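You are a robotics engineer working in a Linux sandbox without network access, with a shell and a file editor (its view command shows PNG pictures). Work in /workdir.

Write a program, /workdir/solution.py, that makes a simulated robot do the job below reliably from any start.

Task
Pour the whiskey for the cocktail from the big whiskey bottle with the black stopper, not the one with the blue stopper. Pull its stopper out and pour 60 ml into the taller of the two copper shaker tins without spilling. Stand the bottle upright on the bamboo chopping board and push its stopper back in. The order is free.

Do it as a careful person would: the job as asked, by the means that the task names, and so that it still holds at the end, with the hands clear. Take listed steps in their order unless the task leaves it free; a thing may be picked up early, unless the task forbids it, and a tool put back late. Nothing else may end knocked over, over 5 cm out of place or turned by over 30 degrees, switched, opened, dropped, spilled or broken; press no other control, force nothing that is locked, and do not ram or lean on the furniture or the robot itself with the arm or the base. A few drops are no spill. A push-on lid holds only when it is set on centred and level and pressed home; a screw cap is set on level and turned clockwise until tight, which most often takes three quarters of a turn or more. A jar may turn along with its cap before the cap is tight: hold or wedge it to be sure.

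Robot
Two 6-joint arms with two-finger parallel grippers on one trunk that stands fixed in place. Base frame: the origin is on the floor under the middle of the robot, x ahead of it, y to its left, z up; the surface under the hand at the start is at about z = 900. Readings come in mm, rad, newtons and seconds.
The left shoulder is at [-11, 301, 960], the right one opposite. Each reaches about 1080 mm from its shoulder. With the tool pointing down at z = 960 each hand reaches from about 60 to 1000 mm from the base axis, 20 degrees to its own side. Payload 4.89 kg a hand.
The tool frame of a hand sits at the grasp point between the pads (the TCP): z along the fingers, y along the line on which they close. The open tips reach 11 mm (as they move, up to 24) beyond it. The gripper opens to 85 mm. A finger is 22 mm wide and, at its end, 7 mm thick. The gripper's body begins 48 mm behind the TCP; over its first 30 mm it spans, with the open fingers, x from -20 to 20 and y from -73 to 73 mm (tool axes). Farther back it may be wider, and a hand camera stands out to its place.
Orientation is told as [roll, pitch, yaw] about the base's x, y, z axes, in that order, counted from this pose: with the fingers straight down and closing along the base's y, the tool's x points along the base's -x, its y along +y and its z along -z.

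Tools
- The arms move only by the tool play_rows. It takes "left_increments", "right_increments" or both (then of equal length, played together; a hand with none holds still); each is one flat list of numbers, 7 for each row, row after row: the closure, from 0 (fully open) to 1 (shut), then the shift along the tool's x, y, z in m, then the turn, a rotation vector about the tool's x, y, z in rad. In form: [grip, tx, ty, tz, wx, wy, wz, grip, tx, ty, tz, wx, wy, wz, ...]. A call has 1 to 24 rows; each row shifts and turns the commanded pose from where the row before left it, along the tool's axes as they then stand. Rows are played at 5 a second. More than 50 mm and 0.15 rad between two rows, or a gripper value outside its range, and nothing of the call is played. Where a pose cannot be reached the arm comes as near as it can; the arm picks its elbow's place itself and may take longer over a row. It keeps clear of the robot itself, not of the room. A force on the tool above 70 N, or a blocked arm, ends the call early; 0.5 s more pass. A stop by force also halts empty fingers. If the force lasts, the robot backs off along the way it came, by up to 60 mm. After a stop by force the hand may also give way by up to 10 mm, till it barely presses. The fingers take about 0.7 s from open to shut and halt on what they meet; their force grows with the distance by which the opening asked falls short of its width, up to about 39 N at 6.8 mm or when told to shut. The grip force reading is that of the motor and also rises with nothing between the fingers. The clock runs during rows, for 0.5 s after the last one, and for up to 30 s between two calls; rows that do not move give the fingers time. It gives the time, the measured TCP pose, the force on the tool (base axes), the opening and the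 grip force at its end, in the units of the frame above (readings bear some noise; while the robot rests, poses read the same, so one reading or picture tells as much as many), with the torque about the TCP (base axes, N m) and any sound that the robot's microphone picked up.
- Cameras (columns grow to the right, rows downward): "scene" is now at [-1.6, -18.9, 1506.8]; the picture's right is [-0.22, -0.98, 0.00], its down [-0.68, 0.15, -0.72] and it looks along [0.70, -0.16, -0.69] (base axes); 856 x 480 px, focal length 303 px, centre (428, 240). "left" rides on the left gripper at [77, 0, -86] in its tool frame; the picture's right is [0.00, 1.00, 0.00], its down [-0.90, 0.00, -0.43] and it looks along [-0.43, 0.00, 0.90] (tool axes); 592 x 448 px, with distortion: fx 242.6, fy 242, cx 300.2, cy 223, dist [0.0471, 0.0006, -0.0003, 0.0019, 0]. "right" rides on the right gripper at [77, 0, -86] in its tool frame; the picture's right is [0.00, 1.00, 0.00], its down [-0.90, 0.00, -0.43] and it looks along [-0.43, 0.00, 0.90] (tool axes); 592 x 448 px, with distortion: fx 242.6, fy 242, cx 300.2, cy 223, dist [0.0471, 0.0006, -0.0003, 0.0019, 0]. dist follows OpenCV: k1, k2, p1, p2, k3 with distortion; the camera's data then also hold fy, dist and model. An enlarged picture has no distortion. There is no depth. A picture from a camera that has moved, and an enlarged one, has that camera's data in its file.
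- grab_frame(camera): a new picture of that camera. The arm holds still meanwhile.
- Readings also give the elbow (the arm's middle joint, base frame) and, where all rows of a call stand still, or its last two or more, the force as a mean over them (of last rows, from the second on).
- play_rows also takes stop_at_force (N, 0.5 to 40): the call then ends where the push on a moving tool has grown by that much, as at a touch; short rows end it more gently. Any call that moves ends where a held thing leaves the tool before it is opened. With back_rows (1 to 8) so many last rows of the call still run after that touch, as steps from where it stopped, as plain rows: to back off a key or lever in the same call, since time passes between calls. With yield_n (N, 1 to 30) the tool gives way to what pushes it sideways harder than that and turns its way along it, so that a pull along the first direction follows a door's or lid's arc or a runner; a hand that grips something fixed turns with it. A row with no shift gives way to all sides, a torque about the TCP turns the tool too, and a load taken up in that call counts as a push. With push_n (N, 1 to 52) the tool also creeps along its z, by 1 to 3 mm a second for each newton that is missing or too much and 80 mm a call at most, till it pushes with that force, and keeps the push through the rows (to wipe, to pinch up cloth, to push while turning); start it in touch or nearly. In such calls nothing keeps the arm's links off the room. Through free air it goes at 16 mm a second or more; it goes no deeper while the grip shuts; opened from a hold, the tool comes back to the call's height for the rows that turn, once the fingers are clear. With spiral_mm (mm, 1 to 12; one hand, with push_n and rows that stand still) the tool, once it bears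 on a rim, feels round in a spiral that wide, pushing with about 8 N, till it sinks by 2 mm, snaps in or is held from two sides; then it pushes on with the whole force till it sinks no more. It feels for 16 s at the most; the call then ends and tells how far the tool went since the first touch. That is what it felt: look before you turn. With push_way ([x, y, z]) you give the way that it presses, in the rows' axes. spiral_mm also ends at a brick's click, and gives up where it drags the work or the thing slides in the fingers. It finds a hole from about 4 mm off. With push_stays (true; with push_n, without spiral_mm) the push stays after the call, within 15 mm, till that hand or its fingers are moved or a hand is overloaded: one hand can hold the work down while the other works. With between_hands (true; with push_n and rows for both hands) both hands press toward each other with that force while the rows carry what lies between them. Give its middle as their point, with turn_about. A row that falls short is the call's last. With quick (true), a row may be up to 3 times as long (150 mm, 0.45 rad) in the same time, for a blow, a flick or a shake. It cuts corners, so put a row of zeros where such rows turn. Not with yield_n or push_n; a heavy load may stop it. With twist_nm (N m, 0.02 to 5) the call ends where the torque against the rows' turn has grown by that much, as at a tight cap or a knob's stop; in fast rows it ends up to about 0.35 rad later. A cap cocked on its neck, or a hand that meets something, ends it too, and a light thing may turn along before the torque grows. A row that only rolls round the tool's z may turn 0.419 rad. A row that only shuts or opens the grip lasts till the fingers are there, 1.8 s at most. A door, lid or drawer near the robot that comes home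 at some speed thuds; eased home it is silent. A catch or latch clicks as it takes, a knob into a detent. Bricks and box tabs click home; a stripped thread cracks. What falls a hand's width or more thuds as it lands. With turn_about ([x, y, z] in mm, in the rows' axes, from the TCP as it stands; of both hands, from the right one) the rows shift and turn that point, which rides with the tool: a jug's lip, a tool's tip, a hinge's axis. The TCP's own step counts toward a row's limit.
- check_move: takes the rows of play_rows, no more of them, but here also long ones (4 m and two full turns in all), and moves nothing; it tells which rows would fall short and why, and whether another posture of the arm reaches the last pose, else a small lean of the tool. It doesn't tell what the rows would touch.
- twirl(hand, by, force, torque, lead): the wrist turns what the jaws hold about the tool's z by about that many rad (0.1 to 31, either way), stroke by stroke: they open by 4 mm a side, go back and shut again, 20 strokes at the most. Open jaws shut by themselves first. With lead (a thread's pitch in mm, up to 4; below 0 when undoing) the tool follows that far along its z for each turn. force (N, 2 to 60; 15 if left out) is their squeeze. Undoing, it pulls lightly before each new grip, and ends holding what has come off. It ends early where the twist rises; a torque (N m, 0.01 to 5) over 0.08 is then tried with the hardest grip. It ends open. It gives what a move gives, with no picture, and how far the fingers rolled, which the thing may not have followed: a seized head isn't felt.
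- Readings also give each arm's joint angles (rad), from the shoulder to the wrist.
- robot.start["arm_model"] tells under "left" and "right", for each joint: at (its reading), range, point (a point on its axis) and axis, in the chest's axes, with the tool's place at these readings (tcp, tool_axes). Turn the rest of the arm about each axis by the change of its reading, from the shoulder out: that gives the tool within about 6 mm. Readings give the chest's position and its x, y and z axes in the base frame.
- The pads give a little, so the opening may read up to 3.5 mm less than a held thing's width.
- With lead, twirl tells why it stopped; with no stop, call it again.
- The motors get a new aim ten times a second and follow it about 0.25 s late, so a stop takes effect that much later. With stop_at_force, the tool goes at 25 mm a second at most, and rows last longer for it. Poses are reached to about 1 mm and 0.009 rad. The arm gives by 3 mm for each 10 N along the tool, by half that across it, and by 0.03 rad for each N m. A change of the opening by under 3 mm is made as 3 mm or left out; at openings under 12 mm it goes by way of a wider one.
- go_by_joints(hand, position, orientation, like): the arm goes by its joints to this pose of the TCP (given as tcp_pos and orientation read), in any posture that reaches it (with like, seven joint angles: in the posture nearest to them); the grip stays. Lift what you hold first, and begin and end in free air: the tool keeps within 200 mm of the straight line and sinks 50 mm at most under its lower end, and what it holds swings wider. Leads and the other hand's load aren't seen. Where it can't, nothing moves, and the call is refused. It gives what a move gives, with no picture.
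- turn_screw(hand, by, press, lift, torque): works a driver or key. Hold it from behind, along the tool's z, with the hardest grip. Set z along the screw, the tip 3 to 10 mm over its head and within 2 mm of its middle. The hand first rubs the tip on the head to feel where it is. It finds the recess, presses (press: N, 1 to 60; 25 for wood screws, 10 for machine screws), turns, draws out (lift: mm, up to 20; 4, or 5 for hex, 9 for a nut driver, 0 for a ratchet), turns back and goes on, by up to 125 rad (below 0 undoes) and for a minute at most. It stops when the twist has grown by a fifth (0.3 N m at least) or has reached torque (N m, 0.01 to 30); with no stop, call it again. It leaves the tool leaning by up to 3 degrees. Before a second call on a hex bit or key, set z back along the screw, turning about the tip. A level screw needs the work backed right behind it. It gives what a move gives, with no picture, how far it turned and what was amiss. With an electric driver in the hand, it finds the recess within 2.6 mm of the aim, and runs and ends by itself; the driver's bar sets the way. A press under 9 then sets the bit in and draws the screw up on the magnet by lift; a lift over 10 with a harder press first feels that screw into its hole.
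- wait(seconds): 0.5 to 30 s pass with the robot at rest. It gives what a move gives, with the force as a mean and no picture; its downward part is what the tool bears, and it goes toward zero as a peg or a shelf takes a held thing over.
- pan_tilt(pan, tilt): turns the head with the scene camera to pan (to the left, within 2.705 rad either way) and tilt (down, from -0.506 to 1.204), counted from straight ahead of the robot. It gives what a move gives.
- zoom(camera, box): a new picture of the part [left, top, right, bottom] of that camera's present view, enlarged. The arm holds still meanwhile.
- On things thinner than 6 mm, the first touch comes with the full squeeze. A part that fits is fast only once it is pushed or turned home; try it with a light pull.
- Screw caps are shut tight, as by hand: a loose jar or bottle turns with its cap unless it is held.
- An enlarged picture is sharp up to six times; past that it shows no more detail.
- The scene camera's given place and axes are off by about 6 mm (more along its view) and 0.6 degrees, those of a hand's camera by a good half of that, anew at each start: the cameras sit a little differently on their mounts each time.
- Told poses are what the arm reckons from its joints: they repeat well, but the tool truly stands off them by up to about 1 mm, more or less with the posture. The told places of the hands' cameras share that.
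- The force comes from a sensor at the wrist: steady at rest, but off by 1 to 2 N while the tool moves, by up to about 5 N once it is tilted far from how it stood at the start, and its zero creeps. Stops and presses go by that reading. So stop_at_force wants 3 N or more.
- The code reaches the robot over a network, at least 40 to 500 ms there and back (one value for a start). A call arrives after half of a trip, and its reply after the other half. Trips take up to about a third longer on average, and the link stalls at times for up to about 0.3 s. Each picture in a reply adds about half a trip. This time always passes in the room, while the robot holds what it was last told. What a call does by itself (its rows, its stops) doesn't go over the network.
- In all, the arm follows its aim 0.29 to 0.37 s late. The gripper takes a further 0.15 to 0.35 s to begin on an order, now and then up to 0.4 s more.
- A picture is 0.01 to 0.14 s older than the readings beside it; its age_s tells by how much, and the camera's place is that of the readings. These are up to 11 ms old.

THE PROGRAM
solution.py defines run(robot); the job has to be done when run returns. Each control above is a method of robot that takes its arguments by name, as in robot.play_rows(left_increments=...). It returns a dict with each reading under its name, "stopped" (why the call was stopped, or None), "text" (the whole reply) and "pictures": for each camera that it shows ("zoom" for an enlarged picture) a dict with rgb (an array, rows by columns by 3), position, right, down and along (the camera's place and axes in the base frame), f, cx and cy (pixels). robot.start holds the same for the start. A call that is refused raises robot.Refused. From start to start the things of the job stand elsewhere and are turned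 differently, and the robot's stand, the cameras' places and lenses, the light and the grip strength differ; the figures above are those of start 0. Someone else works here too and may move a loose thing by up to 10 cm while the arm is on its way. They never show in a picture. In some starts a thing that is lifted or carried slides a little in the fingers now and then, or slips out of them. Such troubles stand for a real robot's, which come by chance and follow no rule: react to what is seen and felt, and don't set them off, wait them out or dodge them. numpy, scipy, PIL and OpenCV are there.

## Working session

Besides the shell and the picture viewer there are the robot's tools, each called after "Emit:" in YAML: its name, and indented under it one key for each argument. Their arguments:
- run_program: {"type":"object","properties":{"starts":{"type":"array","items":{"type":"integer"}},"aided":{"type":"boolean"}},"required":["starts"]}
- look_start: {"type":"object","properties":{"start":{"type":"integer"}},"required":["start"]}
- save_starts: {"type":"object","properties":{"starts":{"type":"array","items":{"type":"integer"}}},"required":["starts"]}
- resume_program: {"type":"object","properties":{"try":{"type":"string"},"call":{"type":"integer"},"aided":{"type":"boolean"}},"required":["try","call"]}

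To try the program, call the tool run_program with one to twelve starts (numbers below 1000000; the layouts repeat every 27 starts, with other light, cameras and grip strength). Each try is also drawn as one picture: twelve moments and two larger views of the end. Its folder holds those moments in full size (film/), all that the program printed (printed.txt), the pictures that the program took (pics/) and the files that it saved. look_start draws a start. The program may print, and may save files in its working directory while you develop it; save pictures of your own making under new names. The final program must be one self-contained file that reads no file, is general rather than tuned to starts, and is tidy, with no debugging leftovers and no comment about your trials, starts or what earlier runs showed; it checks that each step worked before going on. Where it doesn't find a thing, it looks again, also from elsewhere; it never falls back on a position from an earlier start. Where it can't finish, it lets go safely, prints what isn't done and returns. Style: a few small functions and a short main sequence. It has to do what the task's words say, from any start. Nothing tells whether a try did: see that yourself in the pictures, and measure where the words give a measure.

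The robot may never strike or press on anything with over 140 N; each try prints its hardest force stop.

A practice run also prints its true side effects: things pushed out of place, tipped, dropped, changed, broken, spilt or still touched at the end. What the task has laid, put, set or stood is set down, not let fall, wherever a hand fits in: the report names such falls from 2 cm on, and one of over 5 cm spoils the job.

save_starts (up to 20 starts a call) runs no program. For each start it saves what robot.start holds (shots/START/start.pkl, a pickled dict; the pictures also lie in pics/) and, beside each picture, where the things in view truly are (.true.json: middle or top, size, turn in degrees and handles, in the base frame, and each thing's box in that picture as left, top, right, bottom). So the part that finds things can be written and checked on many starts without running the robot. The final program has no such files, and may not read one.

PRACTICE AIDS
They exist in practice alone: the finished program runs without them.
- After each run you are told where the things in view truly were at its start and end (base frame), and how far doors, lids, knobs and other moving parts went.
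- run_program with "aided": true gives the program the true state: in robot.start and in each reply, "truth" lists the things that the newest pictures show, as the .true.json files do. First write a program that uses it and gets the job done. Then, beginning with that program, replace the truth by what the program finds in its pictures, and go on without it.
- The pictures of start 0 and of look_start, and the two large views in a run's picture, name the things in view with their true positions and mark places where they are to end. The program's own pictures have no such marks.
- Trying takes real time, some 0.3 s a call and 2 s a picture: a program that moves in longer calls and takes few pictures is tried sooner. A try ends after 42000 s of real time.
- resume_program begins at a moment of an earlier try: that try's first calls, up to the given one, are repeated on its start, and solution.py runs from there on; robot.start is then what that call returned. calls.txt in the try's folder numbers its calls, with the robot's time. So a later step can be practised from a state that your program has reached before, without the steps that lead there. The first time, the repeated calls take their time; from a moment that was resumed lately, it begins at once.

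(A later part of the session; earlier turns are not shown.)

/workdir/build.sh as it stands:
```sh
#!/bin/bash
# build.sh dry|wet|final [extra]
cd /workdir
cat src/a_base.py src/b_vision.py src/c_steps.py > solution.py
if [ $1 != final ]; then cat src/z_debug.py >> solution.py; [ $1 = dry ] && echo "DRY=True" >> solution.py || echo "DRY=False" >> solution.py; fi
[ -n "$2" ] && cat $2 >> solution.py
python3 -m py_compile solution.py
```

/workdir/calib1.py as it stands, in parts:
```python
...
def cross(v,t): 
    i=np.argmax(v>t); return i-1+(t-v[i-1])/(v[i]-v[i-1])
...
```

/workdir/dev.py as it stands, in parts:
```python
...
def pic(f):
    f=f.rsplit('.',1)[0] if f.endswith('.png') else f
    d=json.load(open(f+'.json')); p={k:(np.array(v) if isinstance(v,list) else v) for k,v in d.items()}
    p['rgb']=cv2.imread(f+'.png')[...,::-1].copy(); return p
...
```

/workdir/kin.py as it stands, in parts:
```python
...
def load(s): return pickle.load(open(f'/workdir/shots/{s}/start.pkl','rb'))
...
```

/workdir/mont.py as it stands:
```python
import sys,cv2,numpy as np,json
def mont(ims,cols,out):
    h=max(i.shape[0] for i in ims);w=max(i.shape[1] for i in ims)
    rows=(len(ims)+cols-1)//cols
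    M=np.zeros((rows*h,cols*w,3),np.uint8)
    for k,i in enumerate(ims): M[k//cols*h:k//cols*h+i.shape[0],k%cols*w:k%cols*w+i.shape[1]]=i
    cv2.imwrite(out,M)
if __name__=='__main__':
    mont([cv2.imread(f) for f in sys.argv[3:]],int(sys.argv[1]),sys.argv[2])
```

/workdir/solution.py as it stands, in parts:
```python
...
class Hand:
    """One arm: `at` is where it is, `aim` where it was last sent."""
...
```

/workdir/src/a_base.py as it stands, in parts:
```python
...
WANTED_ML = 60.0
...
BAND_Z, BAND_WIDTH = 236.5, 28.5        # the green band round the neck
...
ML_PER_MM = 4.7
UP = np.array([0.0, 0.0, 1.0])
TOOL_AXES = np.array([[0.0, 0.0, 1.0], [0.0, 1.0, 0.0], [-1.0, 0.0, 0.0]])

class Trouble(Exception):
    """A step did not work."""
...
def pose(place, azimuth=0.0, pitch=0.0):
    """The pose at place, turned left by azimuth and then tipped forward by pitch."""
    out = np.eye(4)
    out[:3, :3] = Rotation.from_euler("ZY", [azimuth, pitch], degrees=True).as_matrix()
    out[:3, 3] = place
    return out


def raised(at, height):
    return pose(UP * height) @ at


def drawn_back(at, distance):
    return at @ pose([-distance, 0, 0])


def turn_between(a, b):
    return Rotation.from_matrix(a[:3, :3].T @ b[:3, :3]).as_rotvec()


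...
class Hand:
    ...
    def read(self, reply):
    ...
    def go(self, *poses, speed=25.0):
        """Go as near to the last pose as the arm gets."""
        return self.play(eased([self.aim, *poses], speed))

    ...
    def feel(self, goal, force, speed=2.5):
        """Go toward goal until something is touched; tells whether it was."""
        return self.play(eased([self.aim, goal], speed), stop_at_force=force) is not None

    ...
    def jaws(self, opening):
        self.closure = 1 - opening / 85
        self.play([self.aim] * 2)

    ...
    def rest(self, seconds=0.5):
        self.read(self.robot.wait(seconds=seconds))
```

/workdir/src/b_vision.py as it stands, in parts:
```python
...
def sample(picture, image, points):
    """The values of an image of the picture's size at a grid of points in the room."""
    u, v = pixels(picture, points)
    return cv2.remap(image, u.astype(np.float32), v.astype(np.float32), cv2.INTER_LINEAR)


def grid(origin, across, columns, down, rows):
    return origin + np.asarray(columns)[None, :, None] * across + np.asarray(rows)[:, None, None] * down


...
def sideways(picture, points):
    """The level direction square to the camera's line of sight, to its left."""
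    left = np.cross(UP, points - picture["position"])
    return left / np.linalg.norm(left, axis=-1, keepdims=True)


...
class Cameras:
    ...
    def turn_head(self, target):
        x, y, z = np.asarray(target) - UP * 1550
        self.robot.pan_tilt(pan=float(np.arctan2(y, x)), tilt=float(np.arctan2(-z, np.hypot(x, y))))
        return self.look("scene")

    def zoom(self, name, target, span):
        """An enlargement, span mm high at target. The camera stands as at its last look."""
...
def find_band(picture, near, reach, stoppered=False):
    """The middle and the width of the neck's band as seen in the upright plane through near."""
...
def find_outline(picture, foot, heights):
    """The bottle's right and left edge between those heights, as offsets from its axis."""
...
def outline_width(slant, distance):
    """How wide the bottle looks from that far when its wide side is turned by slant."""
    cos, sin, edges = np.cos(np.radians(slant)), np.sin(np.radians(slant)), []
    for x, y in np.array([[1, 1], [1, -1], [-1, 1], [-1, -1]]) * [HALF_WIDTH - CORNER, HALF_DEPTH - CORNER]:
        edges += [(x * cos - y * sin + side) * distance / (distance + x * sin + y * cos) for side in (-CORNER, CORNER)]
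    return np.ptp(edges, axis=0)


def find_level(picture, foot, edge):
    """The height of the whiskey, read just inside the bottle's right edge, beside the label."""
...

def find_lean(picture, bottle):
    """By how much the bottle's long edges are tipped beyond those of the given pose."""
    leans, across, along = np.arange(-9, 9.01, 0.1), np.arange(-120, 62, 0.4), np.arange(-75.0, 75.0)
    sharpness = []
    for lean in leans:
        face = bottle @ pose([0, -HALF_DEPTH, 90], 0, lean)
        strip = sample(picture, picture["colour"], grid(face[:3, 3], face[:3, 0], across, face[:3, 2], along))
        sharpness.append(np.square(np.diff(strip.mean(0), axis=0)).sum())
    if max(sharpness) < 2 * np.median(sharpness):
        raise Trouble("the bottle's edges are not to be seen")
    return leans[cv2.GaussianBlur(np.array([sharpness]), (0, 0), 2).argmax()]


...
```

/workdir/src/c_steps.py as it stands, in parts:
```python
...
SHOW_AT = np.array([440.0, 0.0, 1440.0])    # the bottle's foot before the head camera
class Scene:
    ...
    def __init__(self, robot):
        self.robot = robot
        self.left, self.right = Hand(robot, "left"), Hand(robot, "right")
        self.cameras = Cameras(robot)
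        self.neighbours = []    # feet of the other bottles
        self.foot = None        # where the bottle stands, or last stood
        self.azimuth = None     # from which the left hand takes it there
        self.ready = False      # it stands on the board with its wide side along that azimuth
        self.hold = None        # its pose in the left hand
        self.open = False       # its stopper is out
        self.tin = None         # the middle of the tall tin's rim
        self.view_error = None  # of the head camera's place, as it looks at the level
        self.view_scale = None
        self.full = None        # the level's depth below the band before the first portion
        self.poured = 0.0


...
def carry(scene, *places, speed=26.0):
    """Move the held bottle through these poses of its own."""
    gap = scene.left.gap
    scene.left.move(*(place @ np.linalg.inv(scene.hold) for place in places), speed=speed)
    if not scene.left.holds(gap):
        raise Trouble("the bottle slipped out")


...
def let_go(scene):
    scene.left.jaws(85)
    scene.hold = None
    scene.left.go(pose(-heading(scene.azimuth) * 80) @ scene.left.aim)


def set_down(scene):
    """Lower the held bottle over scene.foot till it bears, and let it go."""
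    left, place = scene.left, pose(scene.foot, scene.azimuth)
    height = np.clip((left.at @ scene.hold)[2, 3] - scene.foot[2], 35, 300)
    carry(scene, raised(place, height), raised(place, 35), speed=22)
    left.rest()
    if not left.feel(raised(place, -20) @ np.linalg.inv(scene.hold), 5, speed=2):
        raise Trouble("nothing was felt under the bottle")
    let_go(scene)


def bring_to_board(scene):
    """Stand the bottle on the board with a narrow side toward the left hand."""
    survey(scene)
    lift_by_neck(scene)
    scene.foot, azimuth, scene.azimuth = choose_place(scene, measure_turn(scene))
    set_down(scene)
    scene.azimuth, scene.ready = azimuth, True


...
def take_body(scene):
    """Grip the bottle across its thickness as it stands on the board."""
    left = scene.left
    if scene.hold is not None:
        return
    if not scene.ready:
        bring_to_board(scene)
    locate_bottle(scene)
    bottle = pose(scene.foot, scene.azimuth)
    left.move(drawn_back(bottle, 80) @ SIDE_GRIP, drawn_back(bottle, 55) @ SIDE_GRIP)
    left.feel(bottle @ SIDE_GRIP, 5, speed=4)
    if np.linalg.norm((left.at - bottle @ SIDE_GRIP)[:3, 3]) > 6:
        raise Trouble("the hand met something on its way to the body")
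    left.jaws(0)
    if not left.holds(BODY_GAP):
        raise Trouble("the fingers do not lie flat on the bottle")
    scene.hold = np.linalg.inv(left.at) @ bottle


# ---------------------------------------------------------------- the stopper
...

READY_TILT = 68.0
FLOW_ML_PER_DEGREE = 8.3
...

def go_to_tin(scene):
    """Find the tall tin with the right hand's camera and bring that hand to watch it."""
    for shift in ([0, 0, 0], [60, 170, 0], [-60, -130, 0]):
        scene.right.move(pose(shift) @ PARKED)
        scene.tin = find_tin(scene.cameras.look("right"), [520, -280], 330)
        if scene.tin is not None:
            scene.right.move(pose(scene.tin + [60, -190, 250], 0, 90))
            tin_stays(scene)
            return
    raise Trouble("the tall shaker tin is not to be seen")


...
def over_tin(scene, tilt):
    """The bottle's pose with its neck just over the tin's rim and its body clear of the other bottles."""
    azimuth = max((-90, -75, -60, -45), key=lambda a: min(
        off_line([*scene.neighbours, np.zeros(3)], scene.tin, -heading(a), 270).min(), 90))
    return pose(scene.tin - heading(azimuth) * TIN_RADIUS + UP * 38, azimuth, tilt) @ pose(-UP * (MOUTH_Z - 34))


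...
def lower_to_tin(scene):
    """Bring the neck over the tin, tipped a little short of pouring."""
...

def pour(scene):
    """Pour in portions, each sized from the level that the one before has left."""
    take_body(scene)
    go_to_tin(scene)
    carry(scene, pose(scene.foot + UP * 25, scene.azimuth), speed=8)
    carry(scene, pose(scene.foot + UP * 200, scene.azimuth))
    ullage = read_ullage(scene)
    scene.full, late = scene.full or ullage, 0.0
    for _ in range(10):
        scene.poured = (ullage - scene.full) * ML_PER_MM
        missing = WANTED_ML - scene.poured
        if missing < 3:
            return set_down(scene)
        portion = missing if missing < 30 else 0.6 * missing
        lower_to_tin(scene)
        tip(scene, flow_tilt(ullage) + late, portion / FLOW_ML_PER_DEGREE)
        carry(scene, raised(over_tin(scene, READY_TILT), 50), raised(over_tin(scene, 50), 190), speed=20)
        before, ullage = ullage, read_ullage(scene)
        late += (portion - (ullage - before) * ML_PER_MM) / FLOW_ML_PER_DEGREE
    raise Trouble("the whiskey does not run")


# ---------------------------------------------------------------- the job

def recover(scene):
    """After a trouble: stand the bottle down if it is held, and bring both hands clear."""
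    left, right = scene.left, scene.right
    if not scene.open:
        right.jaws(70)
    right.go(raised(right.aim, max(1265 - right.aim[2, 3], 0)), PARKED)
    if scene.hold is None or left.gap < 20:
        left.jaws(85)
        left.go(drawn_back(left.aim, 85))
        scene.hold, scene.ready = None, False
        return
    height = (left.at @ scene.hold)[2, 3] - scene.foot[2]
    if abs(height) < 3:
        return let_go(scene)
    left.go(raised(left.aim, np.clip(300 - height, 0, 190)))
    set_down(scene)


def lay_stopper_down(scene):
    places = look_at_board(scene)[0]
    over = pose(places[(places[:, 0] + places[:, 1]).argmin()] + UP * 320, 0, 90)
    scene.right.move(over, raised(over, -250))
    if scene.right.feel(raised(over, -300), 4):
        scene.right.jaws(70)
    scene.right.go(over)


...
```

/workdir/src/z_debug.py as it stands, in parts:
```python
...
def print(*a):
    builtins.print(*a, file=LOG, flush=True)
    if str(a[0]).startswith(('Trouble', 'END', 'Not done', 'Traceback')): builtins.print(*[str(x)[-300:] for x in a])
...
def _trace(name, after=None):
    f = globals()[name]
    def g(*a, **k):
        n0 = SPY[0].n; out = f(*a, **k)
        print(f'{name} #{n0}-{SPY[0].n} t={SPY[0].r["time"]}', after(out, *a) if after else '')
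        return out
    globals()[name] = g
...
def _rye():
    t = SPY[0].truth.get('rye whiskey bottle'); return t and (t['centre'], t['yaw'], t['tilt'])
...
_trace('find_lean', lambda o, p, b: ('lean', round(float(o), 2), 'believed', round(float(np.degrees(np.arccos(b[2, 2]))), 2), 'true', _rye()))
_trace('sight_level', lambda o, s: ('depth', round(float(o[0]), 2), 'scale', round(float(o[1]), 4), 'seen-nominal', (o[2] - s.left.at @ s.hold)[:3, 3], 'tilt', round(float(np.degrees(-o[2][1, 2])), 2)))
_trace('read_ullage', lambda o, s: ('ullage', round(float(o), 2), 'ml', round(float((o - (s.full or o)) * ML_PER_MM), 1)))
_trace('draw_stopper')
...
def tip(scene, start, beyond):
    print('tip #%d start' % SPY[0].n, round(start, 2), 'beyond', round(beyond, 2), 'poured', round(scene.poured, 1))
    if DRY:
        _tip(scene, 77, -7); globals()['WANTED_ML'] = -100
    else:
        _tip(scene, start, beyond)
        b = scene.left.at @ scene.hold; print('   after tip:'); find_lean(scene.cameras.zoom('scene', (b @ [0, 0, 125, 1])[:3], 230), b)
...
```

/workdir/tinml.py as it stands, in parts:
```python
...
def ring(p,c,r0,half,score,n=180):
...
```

View /tmp/m.png

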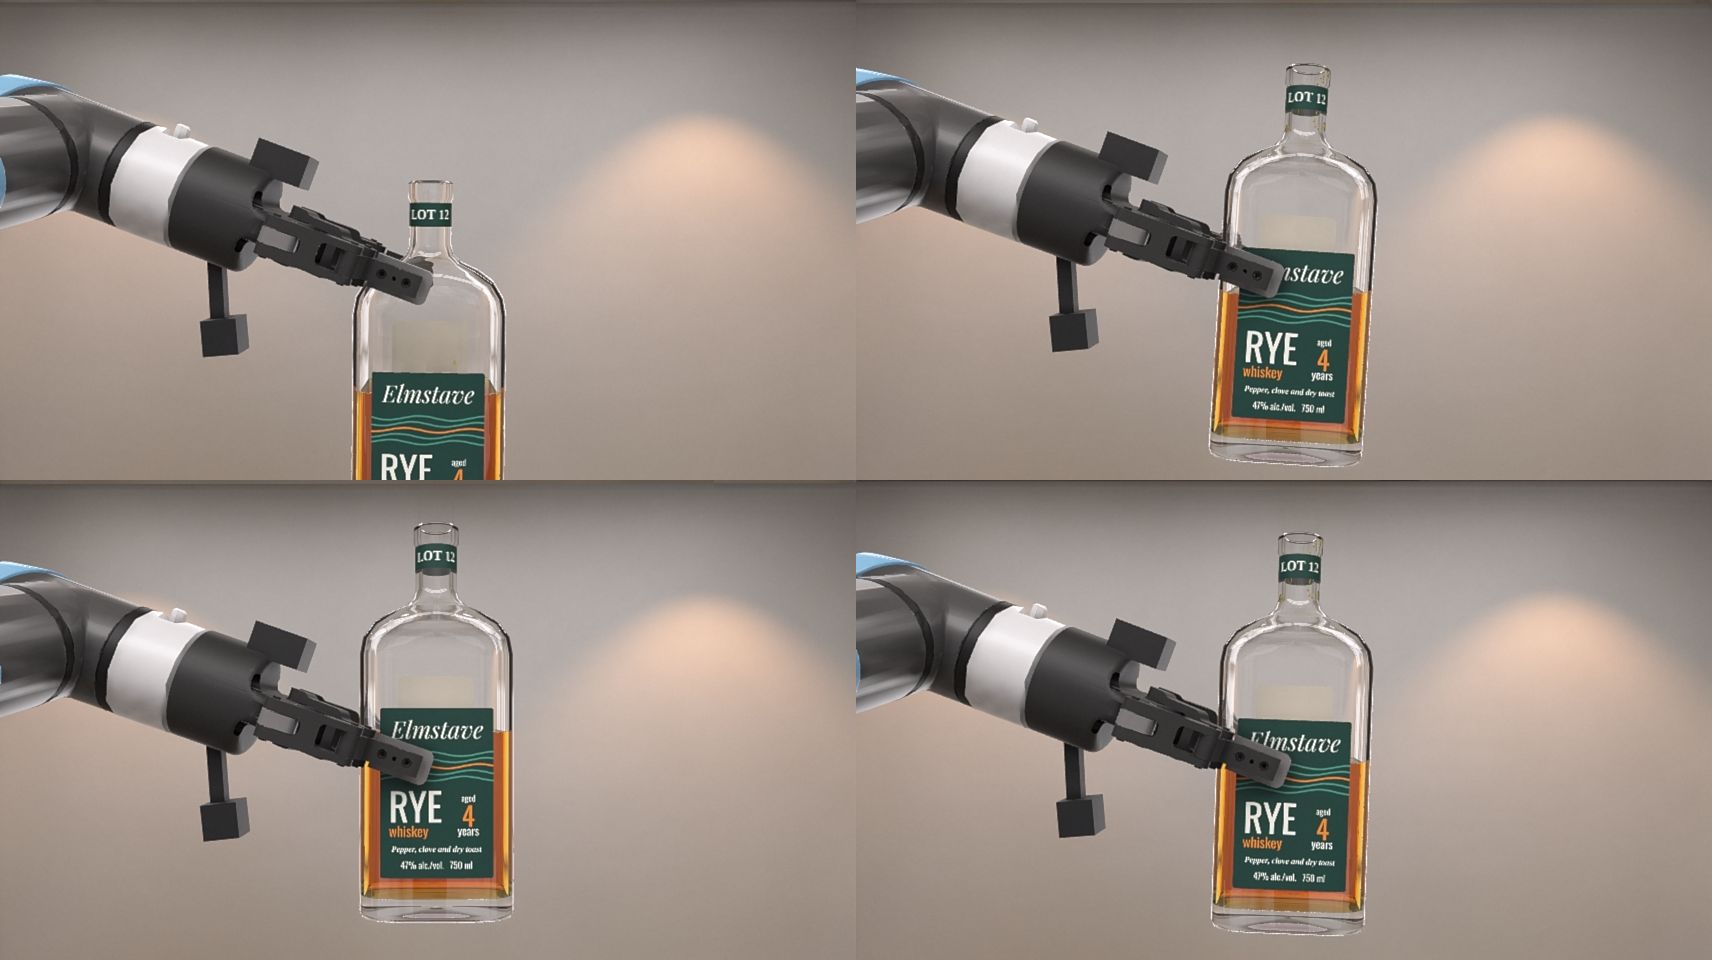

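```bash
cd /workdir && cat > /tmp/x_peek.py <<'EOF'

def run(robot):
    L = Hand(robot, 'left'); P = builtins.print
    P(robot.start['time'], L.at[:3, 3], L.force, L.gap, robot.start.get('heard'), robot.start['left_grip_force'])
    r = robot.grab_frame(camera='left')
    for t in r['truth']:
        if t['name'].startswith('rye'): P(t['centre'], t['tilt'], (np.linalg.inv(L.at) @ [*t['centre'], 1])[:3])
EOF
cp solution.py /tmp/keep.py; ./build.sh dry /tmp/x_peek.py
```

```text
(no output)
```

Emit:
resume_program:
  try: "015_start12"
  call: 55
  aided: true

```text
start 12: the program ran to its end; ended at 119 s after 1 calls; force stops 0; side effects: whiskey rye is still touched; whiskey rye/cap is still touched; picture: runs/016_start12/film.png
truly, at the start (base frame, mm): rye whiskey bottle middle [827.0, -10.0, 1029.0], turned -129.0 degrees; large copper shaker tin middle [449.0, -295.0, 988.0], turned -104.0 degrees; chopping board top [578.0, 93.0, 918.0], turned 88.0 degrees; bitters cap middle [620.0, -195.0, 1062.0], turned 112.0 degrees; part-peeled orange middle [591.0, 138.0, 955.0], turned 90.0 degrees; half-lifted orange peel middle [618.0, 113.0, 968.0], turned 90.0 degrees; bamboo chopping board middle [578.0, 93.0, 909.0], turned 88.0 degrees
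truly, at the end (base frame, mm): rye whiskey bottle middle [483.0, -9.0, 1072.0], turned -95.0 degrees; large copper shaker tin middle [449.0, -295.0, 988.0], turned -104.0 degrees; chopping board top [578.0, 93.0, 918.0], turned 88.0 degrees; cork stopper middle [500.0, -482.0, 1305.0], turned 9.0 degrees; bamboo chopping board middle [578.0, 93.0, 909.0], turned 88.0 degrees; part-peeled orange middle [591.0, 137.0, 955.0], turned 90.0 degrees; torn orange end middle [532.0, -117.0, 917.0], turned 90.0 degrees; orange peel middle [651.0, 102.0, 923.0]; bitters cap middle [620.0, -195.0, 1062.0], turned 112.0 degrees; bitters bottle middle [620.0, -195.0, 984.0], turned 112.0 degrees; tall copper jigger middle [600.0, -565.0, 961.0], turned 90.0 degrees; small copper shaker tin middle [475.0, -615.0, 964.0], turned 90.0 degrees; gilt rocks glass middle [485.0, -500.0, 946.0], turned 110.0 degrees; black muddler middle [590.0, -675.0, 1004.0], turned 90.0 degrees; cork stopper middle [804.0, -258.0, 1158.0], turned 142.0 degrees; gilt glass mug middle [637.0, -394.0, 946.0], turned 18.0 degrees
truly, parts that move: syrup pump slides from 0 (shut) to 13 (open) mm: -0 at the start, -0 to -0 on the way, -0 at the end
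118.4 [ 484.    12.8 1047.2] [ 0.6  0.4 -9.2] 56.8 None 46.6
[483.0, -9.0, 1072.0] 0 [11.7  0.8 30.9]
```

Emit:
resume_program:
  try: "015_start12"
  call: 56
  aided: true

```text
start 12: the program ran to its end; ended at 122 s after 1 calls; force stops 0; side effects: whiskey rye/cap is still touched; picture: runs/017_start12/film.png
truly, at the start (base frame, mm): rye whiskey bottle middle [827.0, -10.0, 1029.0], turned -129.0 degrees; large copper shaker tin middle [449.0, -295.0, 988.0], turned -104.0 degrees; chopping board top [578.0, 93.0, 918.0], turned 88.0 degrees; bitters cap middle [620.0, -195.0, 1062.0], turned 112.0 degrees; part-peeled orange middle [591.0, 138.0, 955.0], turned 90.0 degrees; half-lifted orange peel middle [618.0, 113.0, 968.0], turned 90.0 degrees; bamboo chopping board middle [578.0, 93.0, 909.0], turned 88.0 degrees
truly, at the end (base frame, mm): rye whiskey bottle middle [475.0, -1.0, 1047.0], turned -98.0 degrees; large copper shaker tin middle [449.0, -295.0, 988.0], turned -104.0 degrees; chopping board top [578.0, 93.0, 918.0], turned 88.0 degrees; cork stopper middle [500.0, -483.0, 1305.0], turned 9.0 degrees; bitters cap middle [620.0, -195.0, 1062.0], turned 112.0 degrees; half-lifted orange peel middle [618.0, 113.0, 968.0], turned 90.0 degrees; part-peeled orange middle [591.0, 138.0, 955.0], turned 90.0 degrees; torn orange end middle [532.0, -117.0, 917.0], turned 90.0 degrees; bamboo chopping board middle [578.0, 93.0, 909.0], turned 88.0 degrees; orange peel middle [651.0, 102.0, 923.0]; bitters bottle middle [620.0, -195.0, 984.0], turned 112.0 degrees; tall copper jigger middle [600.0, -565.0, 961.0], turned 90.0 degrees; small copper shaker tin middle [475.0, -615.0, 964.0], turned 90.0 degrees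; gilt rocks glass middle [485.0, -500.0, 946.0], turned 110.0 degrees; black muddler middle [590.0, -675.0, 1004.0], turned 90.0 degrees; cork stopper middle [804.0, -258.0, 1158.0], turned 142.0 degrees
121.0 [ 483.9   12.1 1219.6] [0.7 0.5 1.2] 24.4 None 0.9
[475.0, -1.0, 1047.0] 0 [  73.4   -6.6 -156.9]
```

```bash
cd /workdir; python3 - <<'EOF'
from tinml import *
P='runs/008_start13/pics/'
for k,r0 in zip([112,137,161,184,206,229,251,273,295],[15.8,17.1,18.2,19.2,20,21.5,22.8,24.2,25.4]):
    p=pic(P+f'{k}_zoom'); c,R,e1=ring(p,np.array([449.8,-285.8]),45,3,lambda S:S.sum(-1)); c,R,e1=ring(p,c,R,1,lambda S:S.sum(-1))
    c2,r,e2=min((ring(p,c+o,r0,1.2,lambda S:S[...,2]/(S.sum(-1)+10)) for o in ([0,0],[1.5,0],[-1.5,0],[0,1.5],[0,-1.5])),key=lambda t:t[2])
    kk=44.8/R; Hc=(p['position'][2]-1076)*kk; rho=r*kk; h=175.4-Hc*(44.8-rho)/(rho+0.0865*Hc)
    print(k,'Hc %.0f R %.2f r %.2f res %.2f %.2f  h %.1f V %.1f'%(Hc,R,r,e1,e2,h,np.pi*h*(29.6**2+29.6*.0865*h+(.0865*h)**2/3)/1000))
EOF
grep -iE "ullage|level|depth|gauge" runs/008_start13/printed.txt | head -12 | cut -c1-200; grep -h "^ready" runs/014_start10/log.txt; cat calib1.py | head -30
```

```text
112 Hc 192 R 45.86 r 16.56 res 0.07 0.19  h 7.8 V 22.1
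137 Hc 192 R 45.67 r 17.07 res 0.11 0.02  h 13.9 V 39.8
161 Hc 192 R 45.69 r 18.21 res 0.11 0.03  h 25.1 V 74.4
184 Hc 191 R 45.60 r 19.06 res 0.09 0.04  h 34.0 V 103.1
206 Hc 193 R 45.72 r 20.13 res 0.12 0.04  h 42.4 V 131.7
229 Hc 192 R 45.70 r 21.01 res 0.13 0.02  h 50.5 V 160.7
251 Hc 191 R 45.74 r 21.92 res 0.12 0.06  h 57.9 V 187.9
273 Hc 192 R 45.85 r 23.46 res 0.07 0.03  h 69.3 V 231.8
295 Hc 191 R 45.61 r 25.00 res 0.07 0.09  h 81.1 V 280.5
gauge t 113.6 left [431.2, 181.2, 1505.1] [-0.007, -1.19, -1.569] F [2.61, -1.09, -11.1] M [0.34, 0.15, -0.35] gap 57.0 41.6 {}
gauge t 121.5 left [430.4, -0.3, 1504.2] [0.005, -1.188, -1.576] F [2.45, -0.63, -10.69] M [0.38, 0.14, -0.34] gap 57.0 41.7 {}
gauge t 161.8 left [430.8, 2.2, 1504.4] [-0.002, -1.19, -1.571] F [1.88, -0.95, -10.84] M [0.33, 0.12, -0.27] gap 57.0 41.2 {}
gauge t 202.7 left [429.5, 3.2, 1503.5] [-0.011, -1.188, -1.562] F [2.15, -0.8, -10.31] M [0.37, 0.12, -0.32] gap 57.0 41.9 {}
gauge t 242.9 left [430.4, 0.3, 1504.7] [-0.016, -1.187, -1.553] F [2.49, -1.16, -10.15] M [0.31, 0.12, -0.33] gap 57.0 41.2 {}
gauge t 283.7 left [430.3, -0.5, 1505.1] [-0.003, -1.182, -1.568] F [2.26, -0.95, -9.68] M [0.35, 0.11, -0.32] gap 57.0 42.1 {}
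gauge t 324.4 left [428.9, -0.6, 1504.9] [0.005, -1.182, -1.573] F [2.06, -1.18, -9.51] M [0.34, 0.1, -0.28] gap 57.0 42.1 {}
gauge t 365.6 left [430.3, -0.9, 1504.7] [0.008, -1.183, -1.578] F [2.32, -1.45, -9.23] M [0.36, 0.11, -0.31] gap 57.0 41.7 {}
gauge t 406.6 left [429.4, 0.0, 1504.4] [0.003, -1.185, -1.573] F [2.52, -1.29, -9.09] M [0.32, 0.14, -0.33] gap 57.0 41.4 {}
gauge t 448.3 left [431.1, -1.4, 1505.5] [-0.014, -1.181, -1.559] F [2.43, -1.42, -8.62] M [0.35, 0.13, -0.3] gap 57.0 41.9 {}
ready [464.0, -131.0, 1063.0] 69 92.0 {'name': 'rye whiskey bottle', 'size': [101.0, 58.0, 258.0], 'foot_top_z': [969.0, 1157.0]}
from dev import *
from scipy.optimize import least_squares, brentq
from scipy.ndimage import gaussian_filter1d as g1
P='runs/008_start13/pics/'
wide=[108,133,156,179,202,225,247,269,290]; tins=[112,137,161,184,206,229,251,273,295]
F=[-10.69,-10.84,-10.31,-10.15,-9.68,-9.51,-9.23,-9.09,-8.62]
def cross(v,t): 
    i=np.argmax(v>t); return i-1+(t-v[i-1])/(v[i]-v[i-1])
H=[]
for k in wide:
    p=pic(P+f'{k}_zoom'); ys=np.arange(50,-90,-.25); zs=np.arange(1655,1410,-.25)
    y,z=np.meshgrid(ys,zs)
    n=sample(p,np.stack([y*0+430-13,y,z],-1)).astype(float); gr=(n[...,1]-n[...,0])/(n.sum(-1)+20)
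    m=gr>0.08; yy=y[m].mean(); c=np.abs(ys-yy)<5; prof=gr[:,c].mean(1)
    top=zs[0]-.25*cross(prof,.08); bot=zs[-1]+.25*cross(prof[::-1],.08)
    a=sample(p,np.stack([y*0+430-28.5,y,z],-1)).astype(float); am=(a[...,0]-a[...,2])/(a.sum(-1)+20)
    ed=[]
    for zz in (1440,1490):
        r=am[np.abs(zs-zz)<4].mean(0); ed.append((ys[0]-.25*cross(r,.2),ys[-1]+.25*cross(r[::-1],.2)))
    yc=np.mean(ed[1])
    lv=zs[0]-.25*cross(am[:,(ys<yc-33)&(ys>yc-40)].mean(1),.2)
    H.append((top+bot)/2-lv)
    print(k,'band',round(yy,1),round(top,2),round(bot,2),'w',m.sum(1).max()*.25,'level',round(lv,2),'drop',round(H[-1],2),np.round(ed,1).tolist(),'tilt',round(np.degrees((np.mean(ed[0])-yy)/195),2))
# tin
Rr=[]
for k,r0 in zip(tins,[15.8,17.1,18.2,19.2,20,21.5,22.8,24.2,25.4]):
    p=pic(P+f'{k}_zoom'); out=[]
    for rr,w in((46.3,2.5),(r0,.8)):
        c=np.array([450.,-286.])
        best=None
```

```bash
cd /workdir && cat > t10.py <<'EOF'
from dev import *
exec(open('src/a_base.py').read()+open('src/b_vision.py').read())
SIDE_GRIP = pose([-21, 0, 105], 0, 20); SHOW_AT=np.array([440.,0,1440])
def gauges(pat):
    for d in sorted(glob.glob(pat)):
        out=[]
        for z in sorted(glob.glob(d+'/pics/*_zoom.json')):
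            j=json.load(open(z))
            if abs(j['position'][0])<120 and abs(j['along'][2])<.1 and j['along'][2]>-0.03 and j['f']<800: out.append(z[:-5])
        yield d,out
if __name__=='__main__':
  ims=[]
  for d,zs in gauges('runs/01[45]_*'):
    if not zs: continue
    p=pic(zs[0]); hand=pose(SHOW_AT,-90)@SIDE_GRIP; c=(hand@[-95,0,-85,1])[:3]
    im=sample(p,grid(c,hand[:3,0],np.arange(-60,60,.5),-hand[:3,2],np.arange(-60,60,.5)))[...,::-1].copy(); im[120,::3]=255; im[::3,120]=255
    ims.append(im)
  mont(ims,7,'/tmp/m.png')
EOF
python3 t10.py
```

```text
Traceback (most recent call last):
  File "/workdir/t10.py", line 16, in <module>
    im=sample(p,grid(c,hand[:3,0],np.arange(-60,60,.5),-hand[:3,2],np.arange(-60,60,.5)))[...,::-1].copy(); im[120,::3]=255; im[::3,120]=255
       ~~~~~~^^^^^^^^^^^^^^^^^^^^^^^^^^^^^^^^^^^^^^^^^^^^^^^^^^^^^^^^^^^^^^^^^^^^^^^^^^^^
TypeError: sample() missing 1 required positional argument: 'points'
```

View /tmp/m.png

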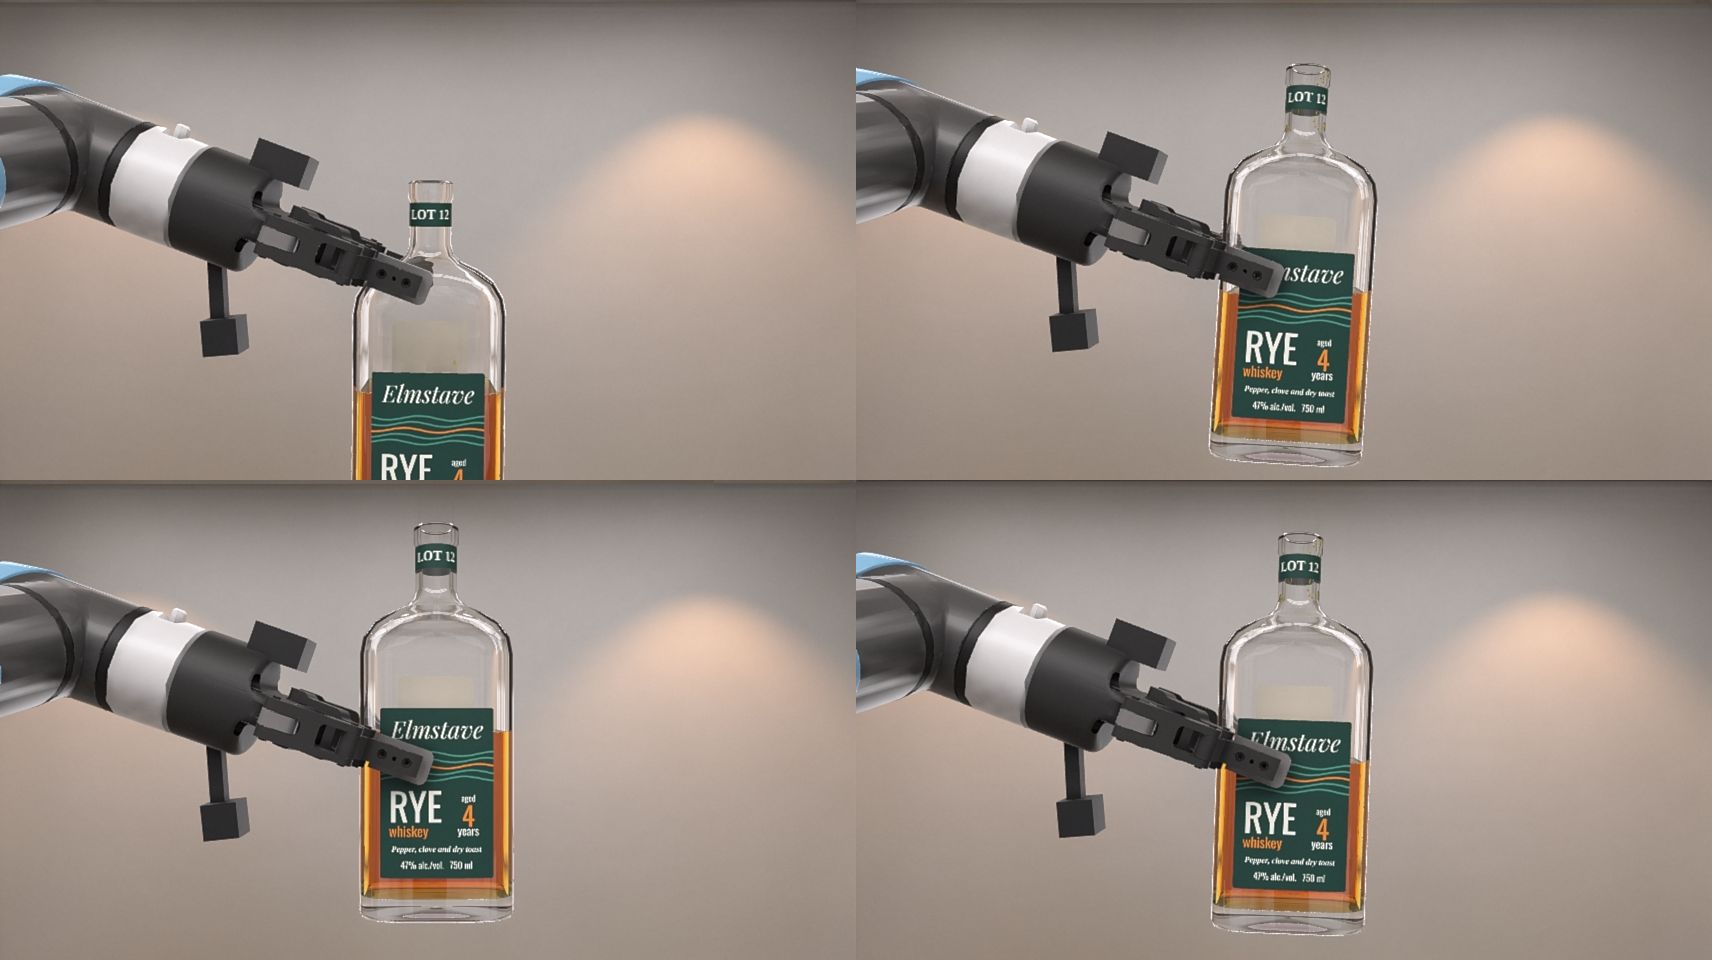

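```bash
cd /workdir && sed -i "s/im=sample(p,grid/im=sample(p,p['rgb'],grid/" t10.py && python3 t10.py && python3 calib1.py 2>/dev/null | head -9 | cut -c1-150
```

```text
108 band -22.1 1650.39 1635.06 w 26.75 level 1557.19 drop 85.53 [[27.0, -67.6], [26.7, -68.2]] tilt 0.52
133 band -19.3 1650.37 1634.97 w 26.75 level 1548.82 drop 93.86 [[29.2, -65.4], [29.1, -65.9]] tilt 0.36
156 band -18.5 1649.84 1634.33 w 27.25 level 1540.58 drop 101.5 [[30.5, -65.0], [30.1, -65.0]] tilt 0.39
179 band -21.6 1650.4 1635.09 w 26.75 level 1535.21 drop 107.53 [[27.4, -67.4], [27.2, -67.8]] tilt 0.47
202 band -23.0 1651.12 1635.79 w 27.0 level 1529.83 drop 113.63 [[27.5, -67.4], [26.7, -68.2]] tilt 0.89
225 band -23.3 1651.19 1635.79 w 27.0 level 1521.32 drop 122.17 [[27.0, -68.0], [26.4, -69.0]] tilt 0.82
247 band -23.2 1650.6 1635.25 w 26.5 level 1513.36 drop 129.57 [[26.4, -68.4], [26.0, -69.0]] tilt 0.63
269 band -21.9 1650.49 1635.11 w 27.0 level 1504.36 drop 138.44 [[27.5, -67.6], [27.0, -68.1]] tilt 0.55
290 band -24.0 1651.57 1636.11 w 27.0 level 1497.46 drop 146.38 [[25.9, -68.8], [25.4, -69.7]] tilt 0.76
```

View /tmp/m.png

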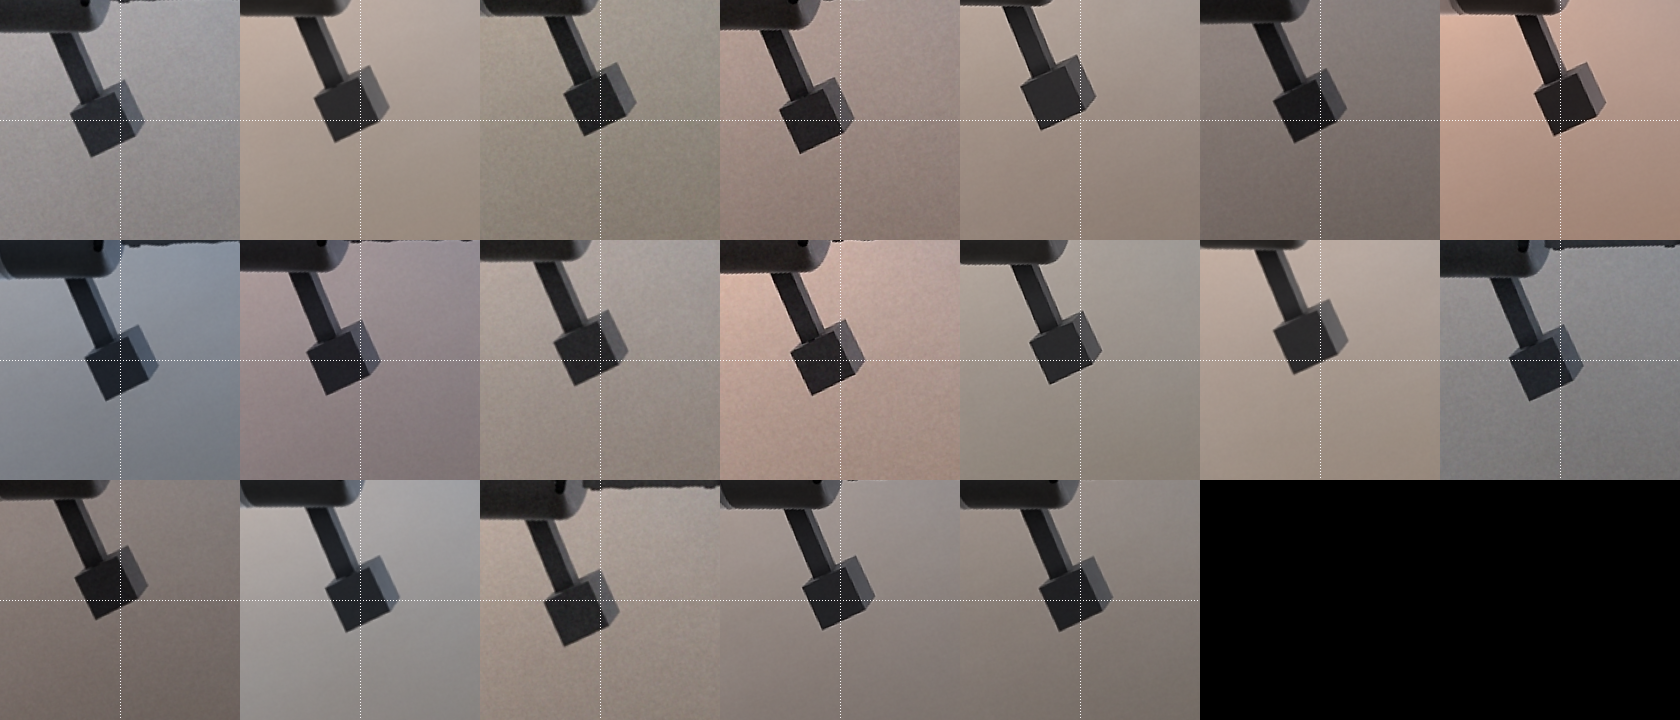

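```bash
cd /workdir && python3 - <<'EOF'
p='src/b_vision.py'; s=open(p).read()
b=s.index('def find_lean')
s=s[:b]+'''def view_error(picture, hand):
    """The shift that corrects what is seen beside the hand, from the lowest corner of its camera's housing."""
    offsets = np.arange(-35, 35, 0.5)
    corner = (hand @ HOUSING_CORNER)[:3]
    shade = sample(picture, picture["colour"], grid(corner, hand[:3, 0], offsets, hand[:3, 2], offsets)).mean(-1)
    dark = np.argwhere(cv2.GaussianBlur(shade, (0, 0), 1) < 0.6 * np.median(shade[:8]))
    if len(dark) < 100:
        raise Trouble("the hand is not to be seen")
    up, forward = offsets[0] + 0.5 * dark[:6].mean(0)
    return -forward * hand[:3, 0] - up * hand[:3, 2]


'''+s[b:]
open(p,'w').write(s)
p='src/a_base.py'; s=open(p).read()
s=s.replace('TOOL_AXES = ','HOUSING_CORNER = np.array([-108.0, 0.0, -98.0, 1.0])    # of a hand\'s camera, seen from the side\nTOOL_AXES = ',1)
open(p,'w').write(s)

p='src/c_steps.py'; s=open(p).read()
s=s.replace('''        self.view_error = None  # of the head camera's place, as it looks at the level
        self.view_scale = None
''','''        self.scale = None       # true lengths on the held bottle over those that the head camera sees
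''')
a=s.index('def set_down'); b=s.index('def bring_to_board')
s=s[:a]+'''def set_down(scene, feel_from=110):
    """Lower the held bottle over scene.foot till it bears, and let it go."""
    left, place = scene.left, pose(scene.foot, scene.azimuth)
    height = min((left.at @ scene.hold)[2, 3] - scene.foot[2], 300)
    carry(scene, raised(place, height), raised(place, min(height, feel_from)), speed=22)
    left.rest()
    hanging = left.force[2]
    for goal, speed in ((min(height, 30), 5), (-20, 2), (-20, 2), (-20, 2)):
        if left.feel(raised(place, goal) @ np.linalg.inv(scene.hold), 5, speed):
            left.go(raised(left.aim, -2.5))
            left.rest()
            if left.force[2] > hanging + 4:
                return let_go(scene)
    raise Trouble("nothing was felt under the bottle")


'''+s[b:]
a=s.index('READY_TILT = 68.0'); b=s.index('def go_to_tin')
s=s[:a]+'''READY_TILT = 68.0       # short of pouring, however full the bottle is


def flow_tilt(ullage):
    """The tilt at which whiskey starts to run when its level stands that far below the band."""
    return 78.7 + (ullage - 85.5) / 5.25


def tilt_for(portion):
    """How far beyond that tilt one tip has to go to pour so many ml."""
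    return (max(portion, 0) / 3.65) ** (2 / 3)


def sight_band(scene, picture):
    """Where the head camera sees the front of the held bottle's band."""
    neck = (scene.left.at @ scene.hold @ [0, 0, BAND_Z, 1])[:3]
    band = find_band(picture, neck + np.cross(UP, sideways(picture, neck)) * BAND_WIDTH / 2, 60)
    if band is None or abs(band[0][2] - neck[2]) > 40:
        raise Trouble("the bottle has slid far in the fingers")
    return band[0]


def lift_by_body(scene):
    take_body(scene)
    go_to_tin(scene)
    carry(scene, pose(scene.foot + UP * 25, scene.azimuth), speed=8)
    carry(scene, pose(scene.foot + UP * 200, scene.azimuth))
    neck = scene.foot + UP * (200 + BAND_Z)
    scene.cameras.turn_head(neck)
    sight_band(scene, scene.cameras.zoom("scene", neck, 220))


def read_ullage(scene):
    """Hold the bottle up straight, however it has slid. Returns the level's depth below the band."""
    left = scene.left
    for _ in range(6):
        carry(scene, pose(SHOW_AT, -90))
        scene.cameras.turn_head(SHOW_AT + UP * 110)
        left.rest()
        foot = (left.at @ scene.hold)[:3, 3]
        picture = scene.cameras.zoom("scene", foot + UP * 125, 350)
        band, edges = sight_band(scene, picture), find_outline(picture, foot, (25, 60))
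        offset = (band - foot) @ sideways(picture, foot) - edges.mean()
        neck = pose([foot[0], *band[1:]] + view_error(picture, left.at), -90, np.degrees(-offset / (BAND_Z - 42)))
        before, scene.hold = scene.hold, np.linalg.inv(left.at) @ neck @ pose(-UP * BAND_Z)
        if np.linalg.norm((np.linalg.inv(scene.hold) - SIDE_GRIP)[:3, 3]) > 27:
            raise Trouble("the bottle has slid far in the fingers")
        if np.linalg.norm(turn_between(before, scene.hold)) < 0.025 and abs(before - scene.hold)[:3, 3].max() < 6:
            scene.scale = scene.scale or outline_width(0, foot[0] - picture["position"][0]) / np.ptp(edges)
            return scene.scale * (band[2] - find_level(picture, foot, edges[0] + 0.45 * offset))
    raise Trouble("the bottle keeps sliding in the fingers")


'''+s[b:]
a=s.index('def pour('); b=s.index('# ---------------------------------------------------------------- the job')
s=s[:a]+'''def pour(scene):
    """Pour in portions, each sized from the level that the one before has left."""
    lift_by_body(scene)
    ullage = read_ullage(scene)
    scene.full = scene.full or ullage
    for _ in range(10):
        scene.poured = (ullage - scene.full) * ML_PER_MM
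        missing = WANTED_ML - scene.poured
        if missing < 3:
            return set_down(scene)
        beyond = tilt_for(missing if missing < 30 else 0.55 * missing)
        lower_to_tin(scene)
        tip(scene, flow_tilt(ullage) + scene.late, beyond)
        carry(scene, raised(over_tin(scene, READY_TILT), 50), raised(over_tin(scene, 50), 190), speed=20)
        before, ullage = ullage, read_ullage(scene)
        scene.late += beyond - tilt_for((ullage - before) * ML_PER_MM)
    raise Trouble("the whiskey does not run")


'''+s[b:]
s=s.replace("        self.poured = 0.0\n","        self.late = 0.0         # how much farther than reckoned the bottle has to be tipped\n        self.poured = 0.0\n")
a=s.index('    if scene.hold is None or left.gap < 20:'); b=s.index('def lay_stopper_down')
s=s[:a]+'''    if scene.hold is not None:
        left.jaws(0)
    if scene.hold is None or left.gap < 15:
        left.jaws(85)
        left.go(drawn_back(left.aim, 85))
        scene.hold, scene.ready = None, False
        return
    offset = (left.at @ scene.hold)[:3, 3] - scene.foot
    if np.linalg.norm(offset[:2]) > 30:
        left.go(raised(left.aim, np.clip(300 - offset[2], 0, 190)))
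    elif offset[2] < 3:
        return let_go(scene)
    set_down(scene, feel_from=300)


'''+s[b:]
open(p,'w').write(s)

p='src/z_debug.py'; s=open(p).read()
a=s.index("_trace('sight_level'"); b=s.index("_trace('read_ullage'")
s=s[:a]+"_trace('view_error', lambda o, p, h: o)\n_trace('set_down')\n"+s[b:]
s=s.replace("""'ml', round(float((o - (s.full or o)) * ML_PER_MM), 1)))""","""'ml', round(float((o - (s.full or o)) * ML_PER_MM), 1), 'hold', (s.hold @ [0, 0, 129, 1])[:3], 'true', _rye() and (np.linalg.inv(s.left.at) @ [*_rye()[0], 1])[:3]))""")
open(p,'w').write(s)
EOF
./build.sh dry && cat > t11.py <<'EOF'
from t10 import *
import re
E=[]
for d,zs in gauges('runs/01[45]_*'):
    if not zs: continue
    p=pic(zs[0]); p['colour']=p['rgb'].astype(np.float32)/200; e=view_error(p,pose(SHOW_AT,-90)@SIDE_GRIP)
    l=[l for l in open(d+'/log.txt') if 'seen-nominal' in l][0]; sn=np.array(re.search(r"nominal', array\(\[(.*?)\]",l)[1].split(','),float)
    t=float(re.search(r"'tilt', ([-\d.]+)",l)[1]); sn[1]-=105*np.radians(t)
    print(d,e[1:],'residual slide',(sn+e)[1:]); E.append(sn+e)
print(np.median(E,0))
EOF
python3 t11.py
```

```text
runs/014_start10 [-2.5  3.7] residual slide [-2.76 -1.6 ]
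runs/014_start12 [ 1.67 -2.41] residual slide [-8.73  1.09]
runs/014_start14 [ 7.2  -3.94] residual slide [ 7.58 -0.34]
runs/014_start15 [-7.28  0.28] residual slide [-1.81 -5.42]
runs/014_start17 [ -2.85 -10.44] residual slide [0.47 3.36]
runs/014_start18 [ 1.18 -2.5 ] residual slide [-5.1 -7.2]
runs/014_start19 [11.58 -2.35] residual slide [ 5.26 -0.95]
runs/014_start20 [3.55 8.03] residual slide [1.21 5.73]
runs/014_start21 [-4.12  2.31] residual slide [4.19 1.71]
runs/014_start22 [ 0.95 -0.9 ] residual slide [ 0.51 -9.5 ]
runs/014_start23 [-2.22  3.18] residual slide [0.52 5.28]
runs/015_start1 [-1.28 -2.33] residual slide [ 5.4  -1.83]
runs/015_start12 [ 2.57 -6.34] residual slide [-2.49  2.36]
runs/015_start16 [-4.12  5.24] residual slide [1.07 2.54]
runs/015_start18 [ 2.39 -3.65] residual slide [6.7  2.25]
runs/015_start2 [5.3  3.97] residual slide [-0.32  3.17]
runs/015_start24 [-7.63  7.07] residual slide [-6.3   5.17]
runs/015_start25 [3.74 2.16] residual slide [ 5.75 -1.54]
runs/015_start26 [2.22 2.67] residual slide [3.42 0.97]
[-0.2   0.52  1.09]
```

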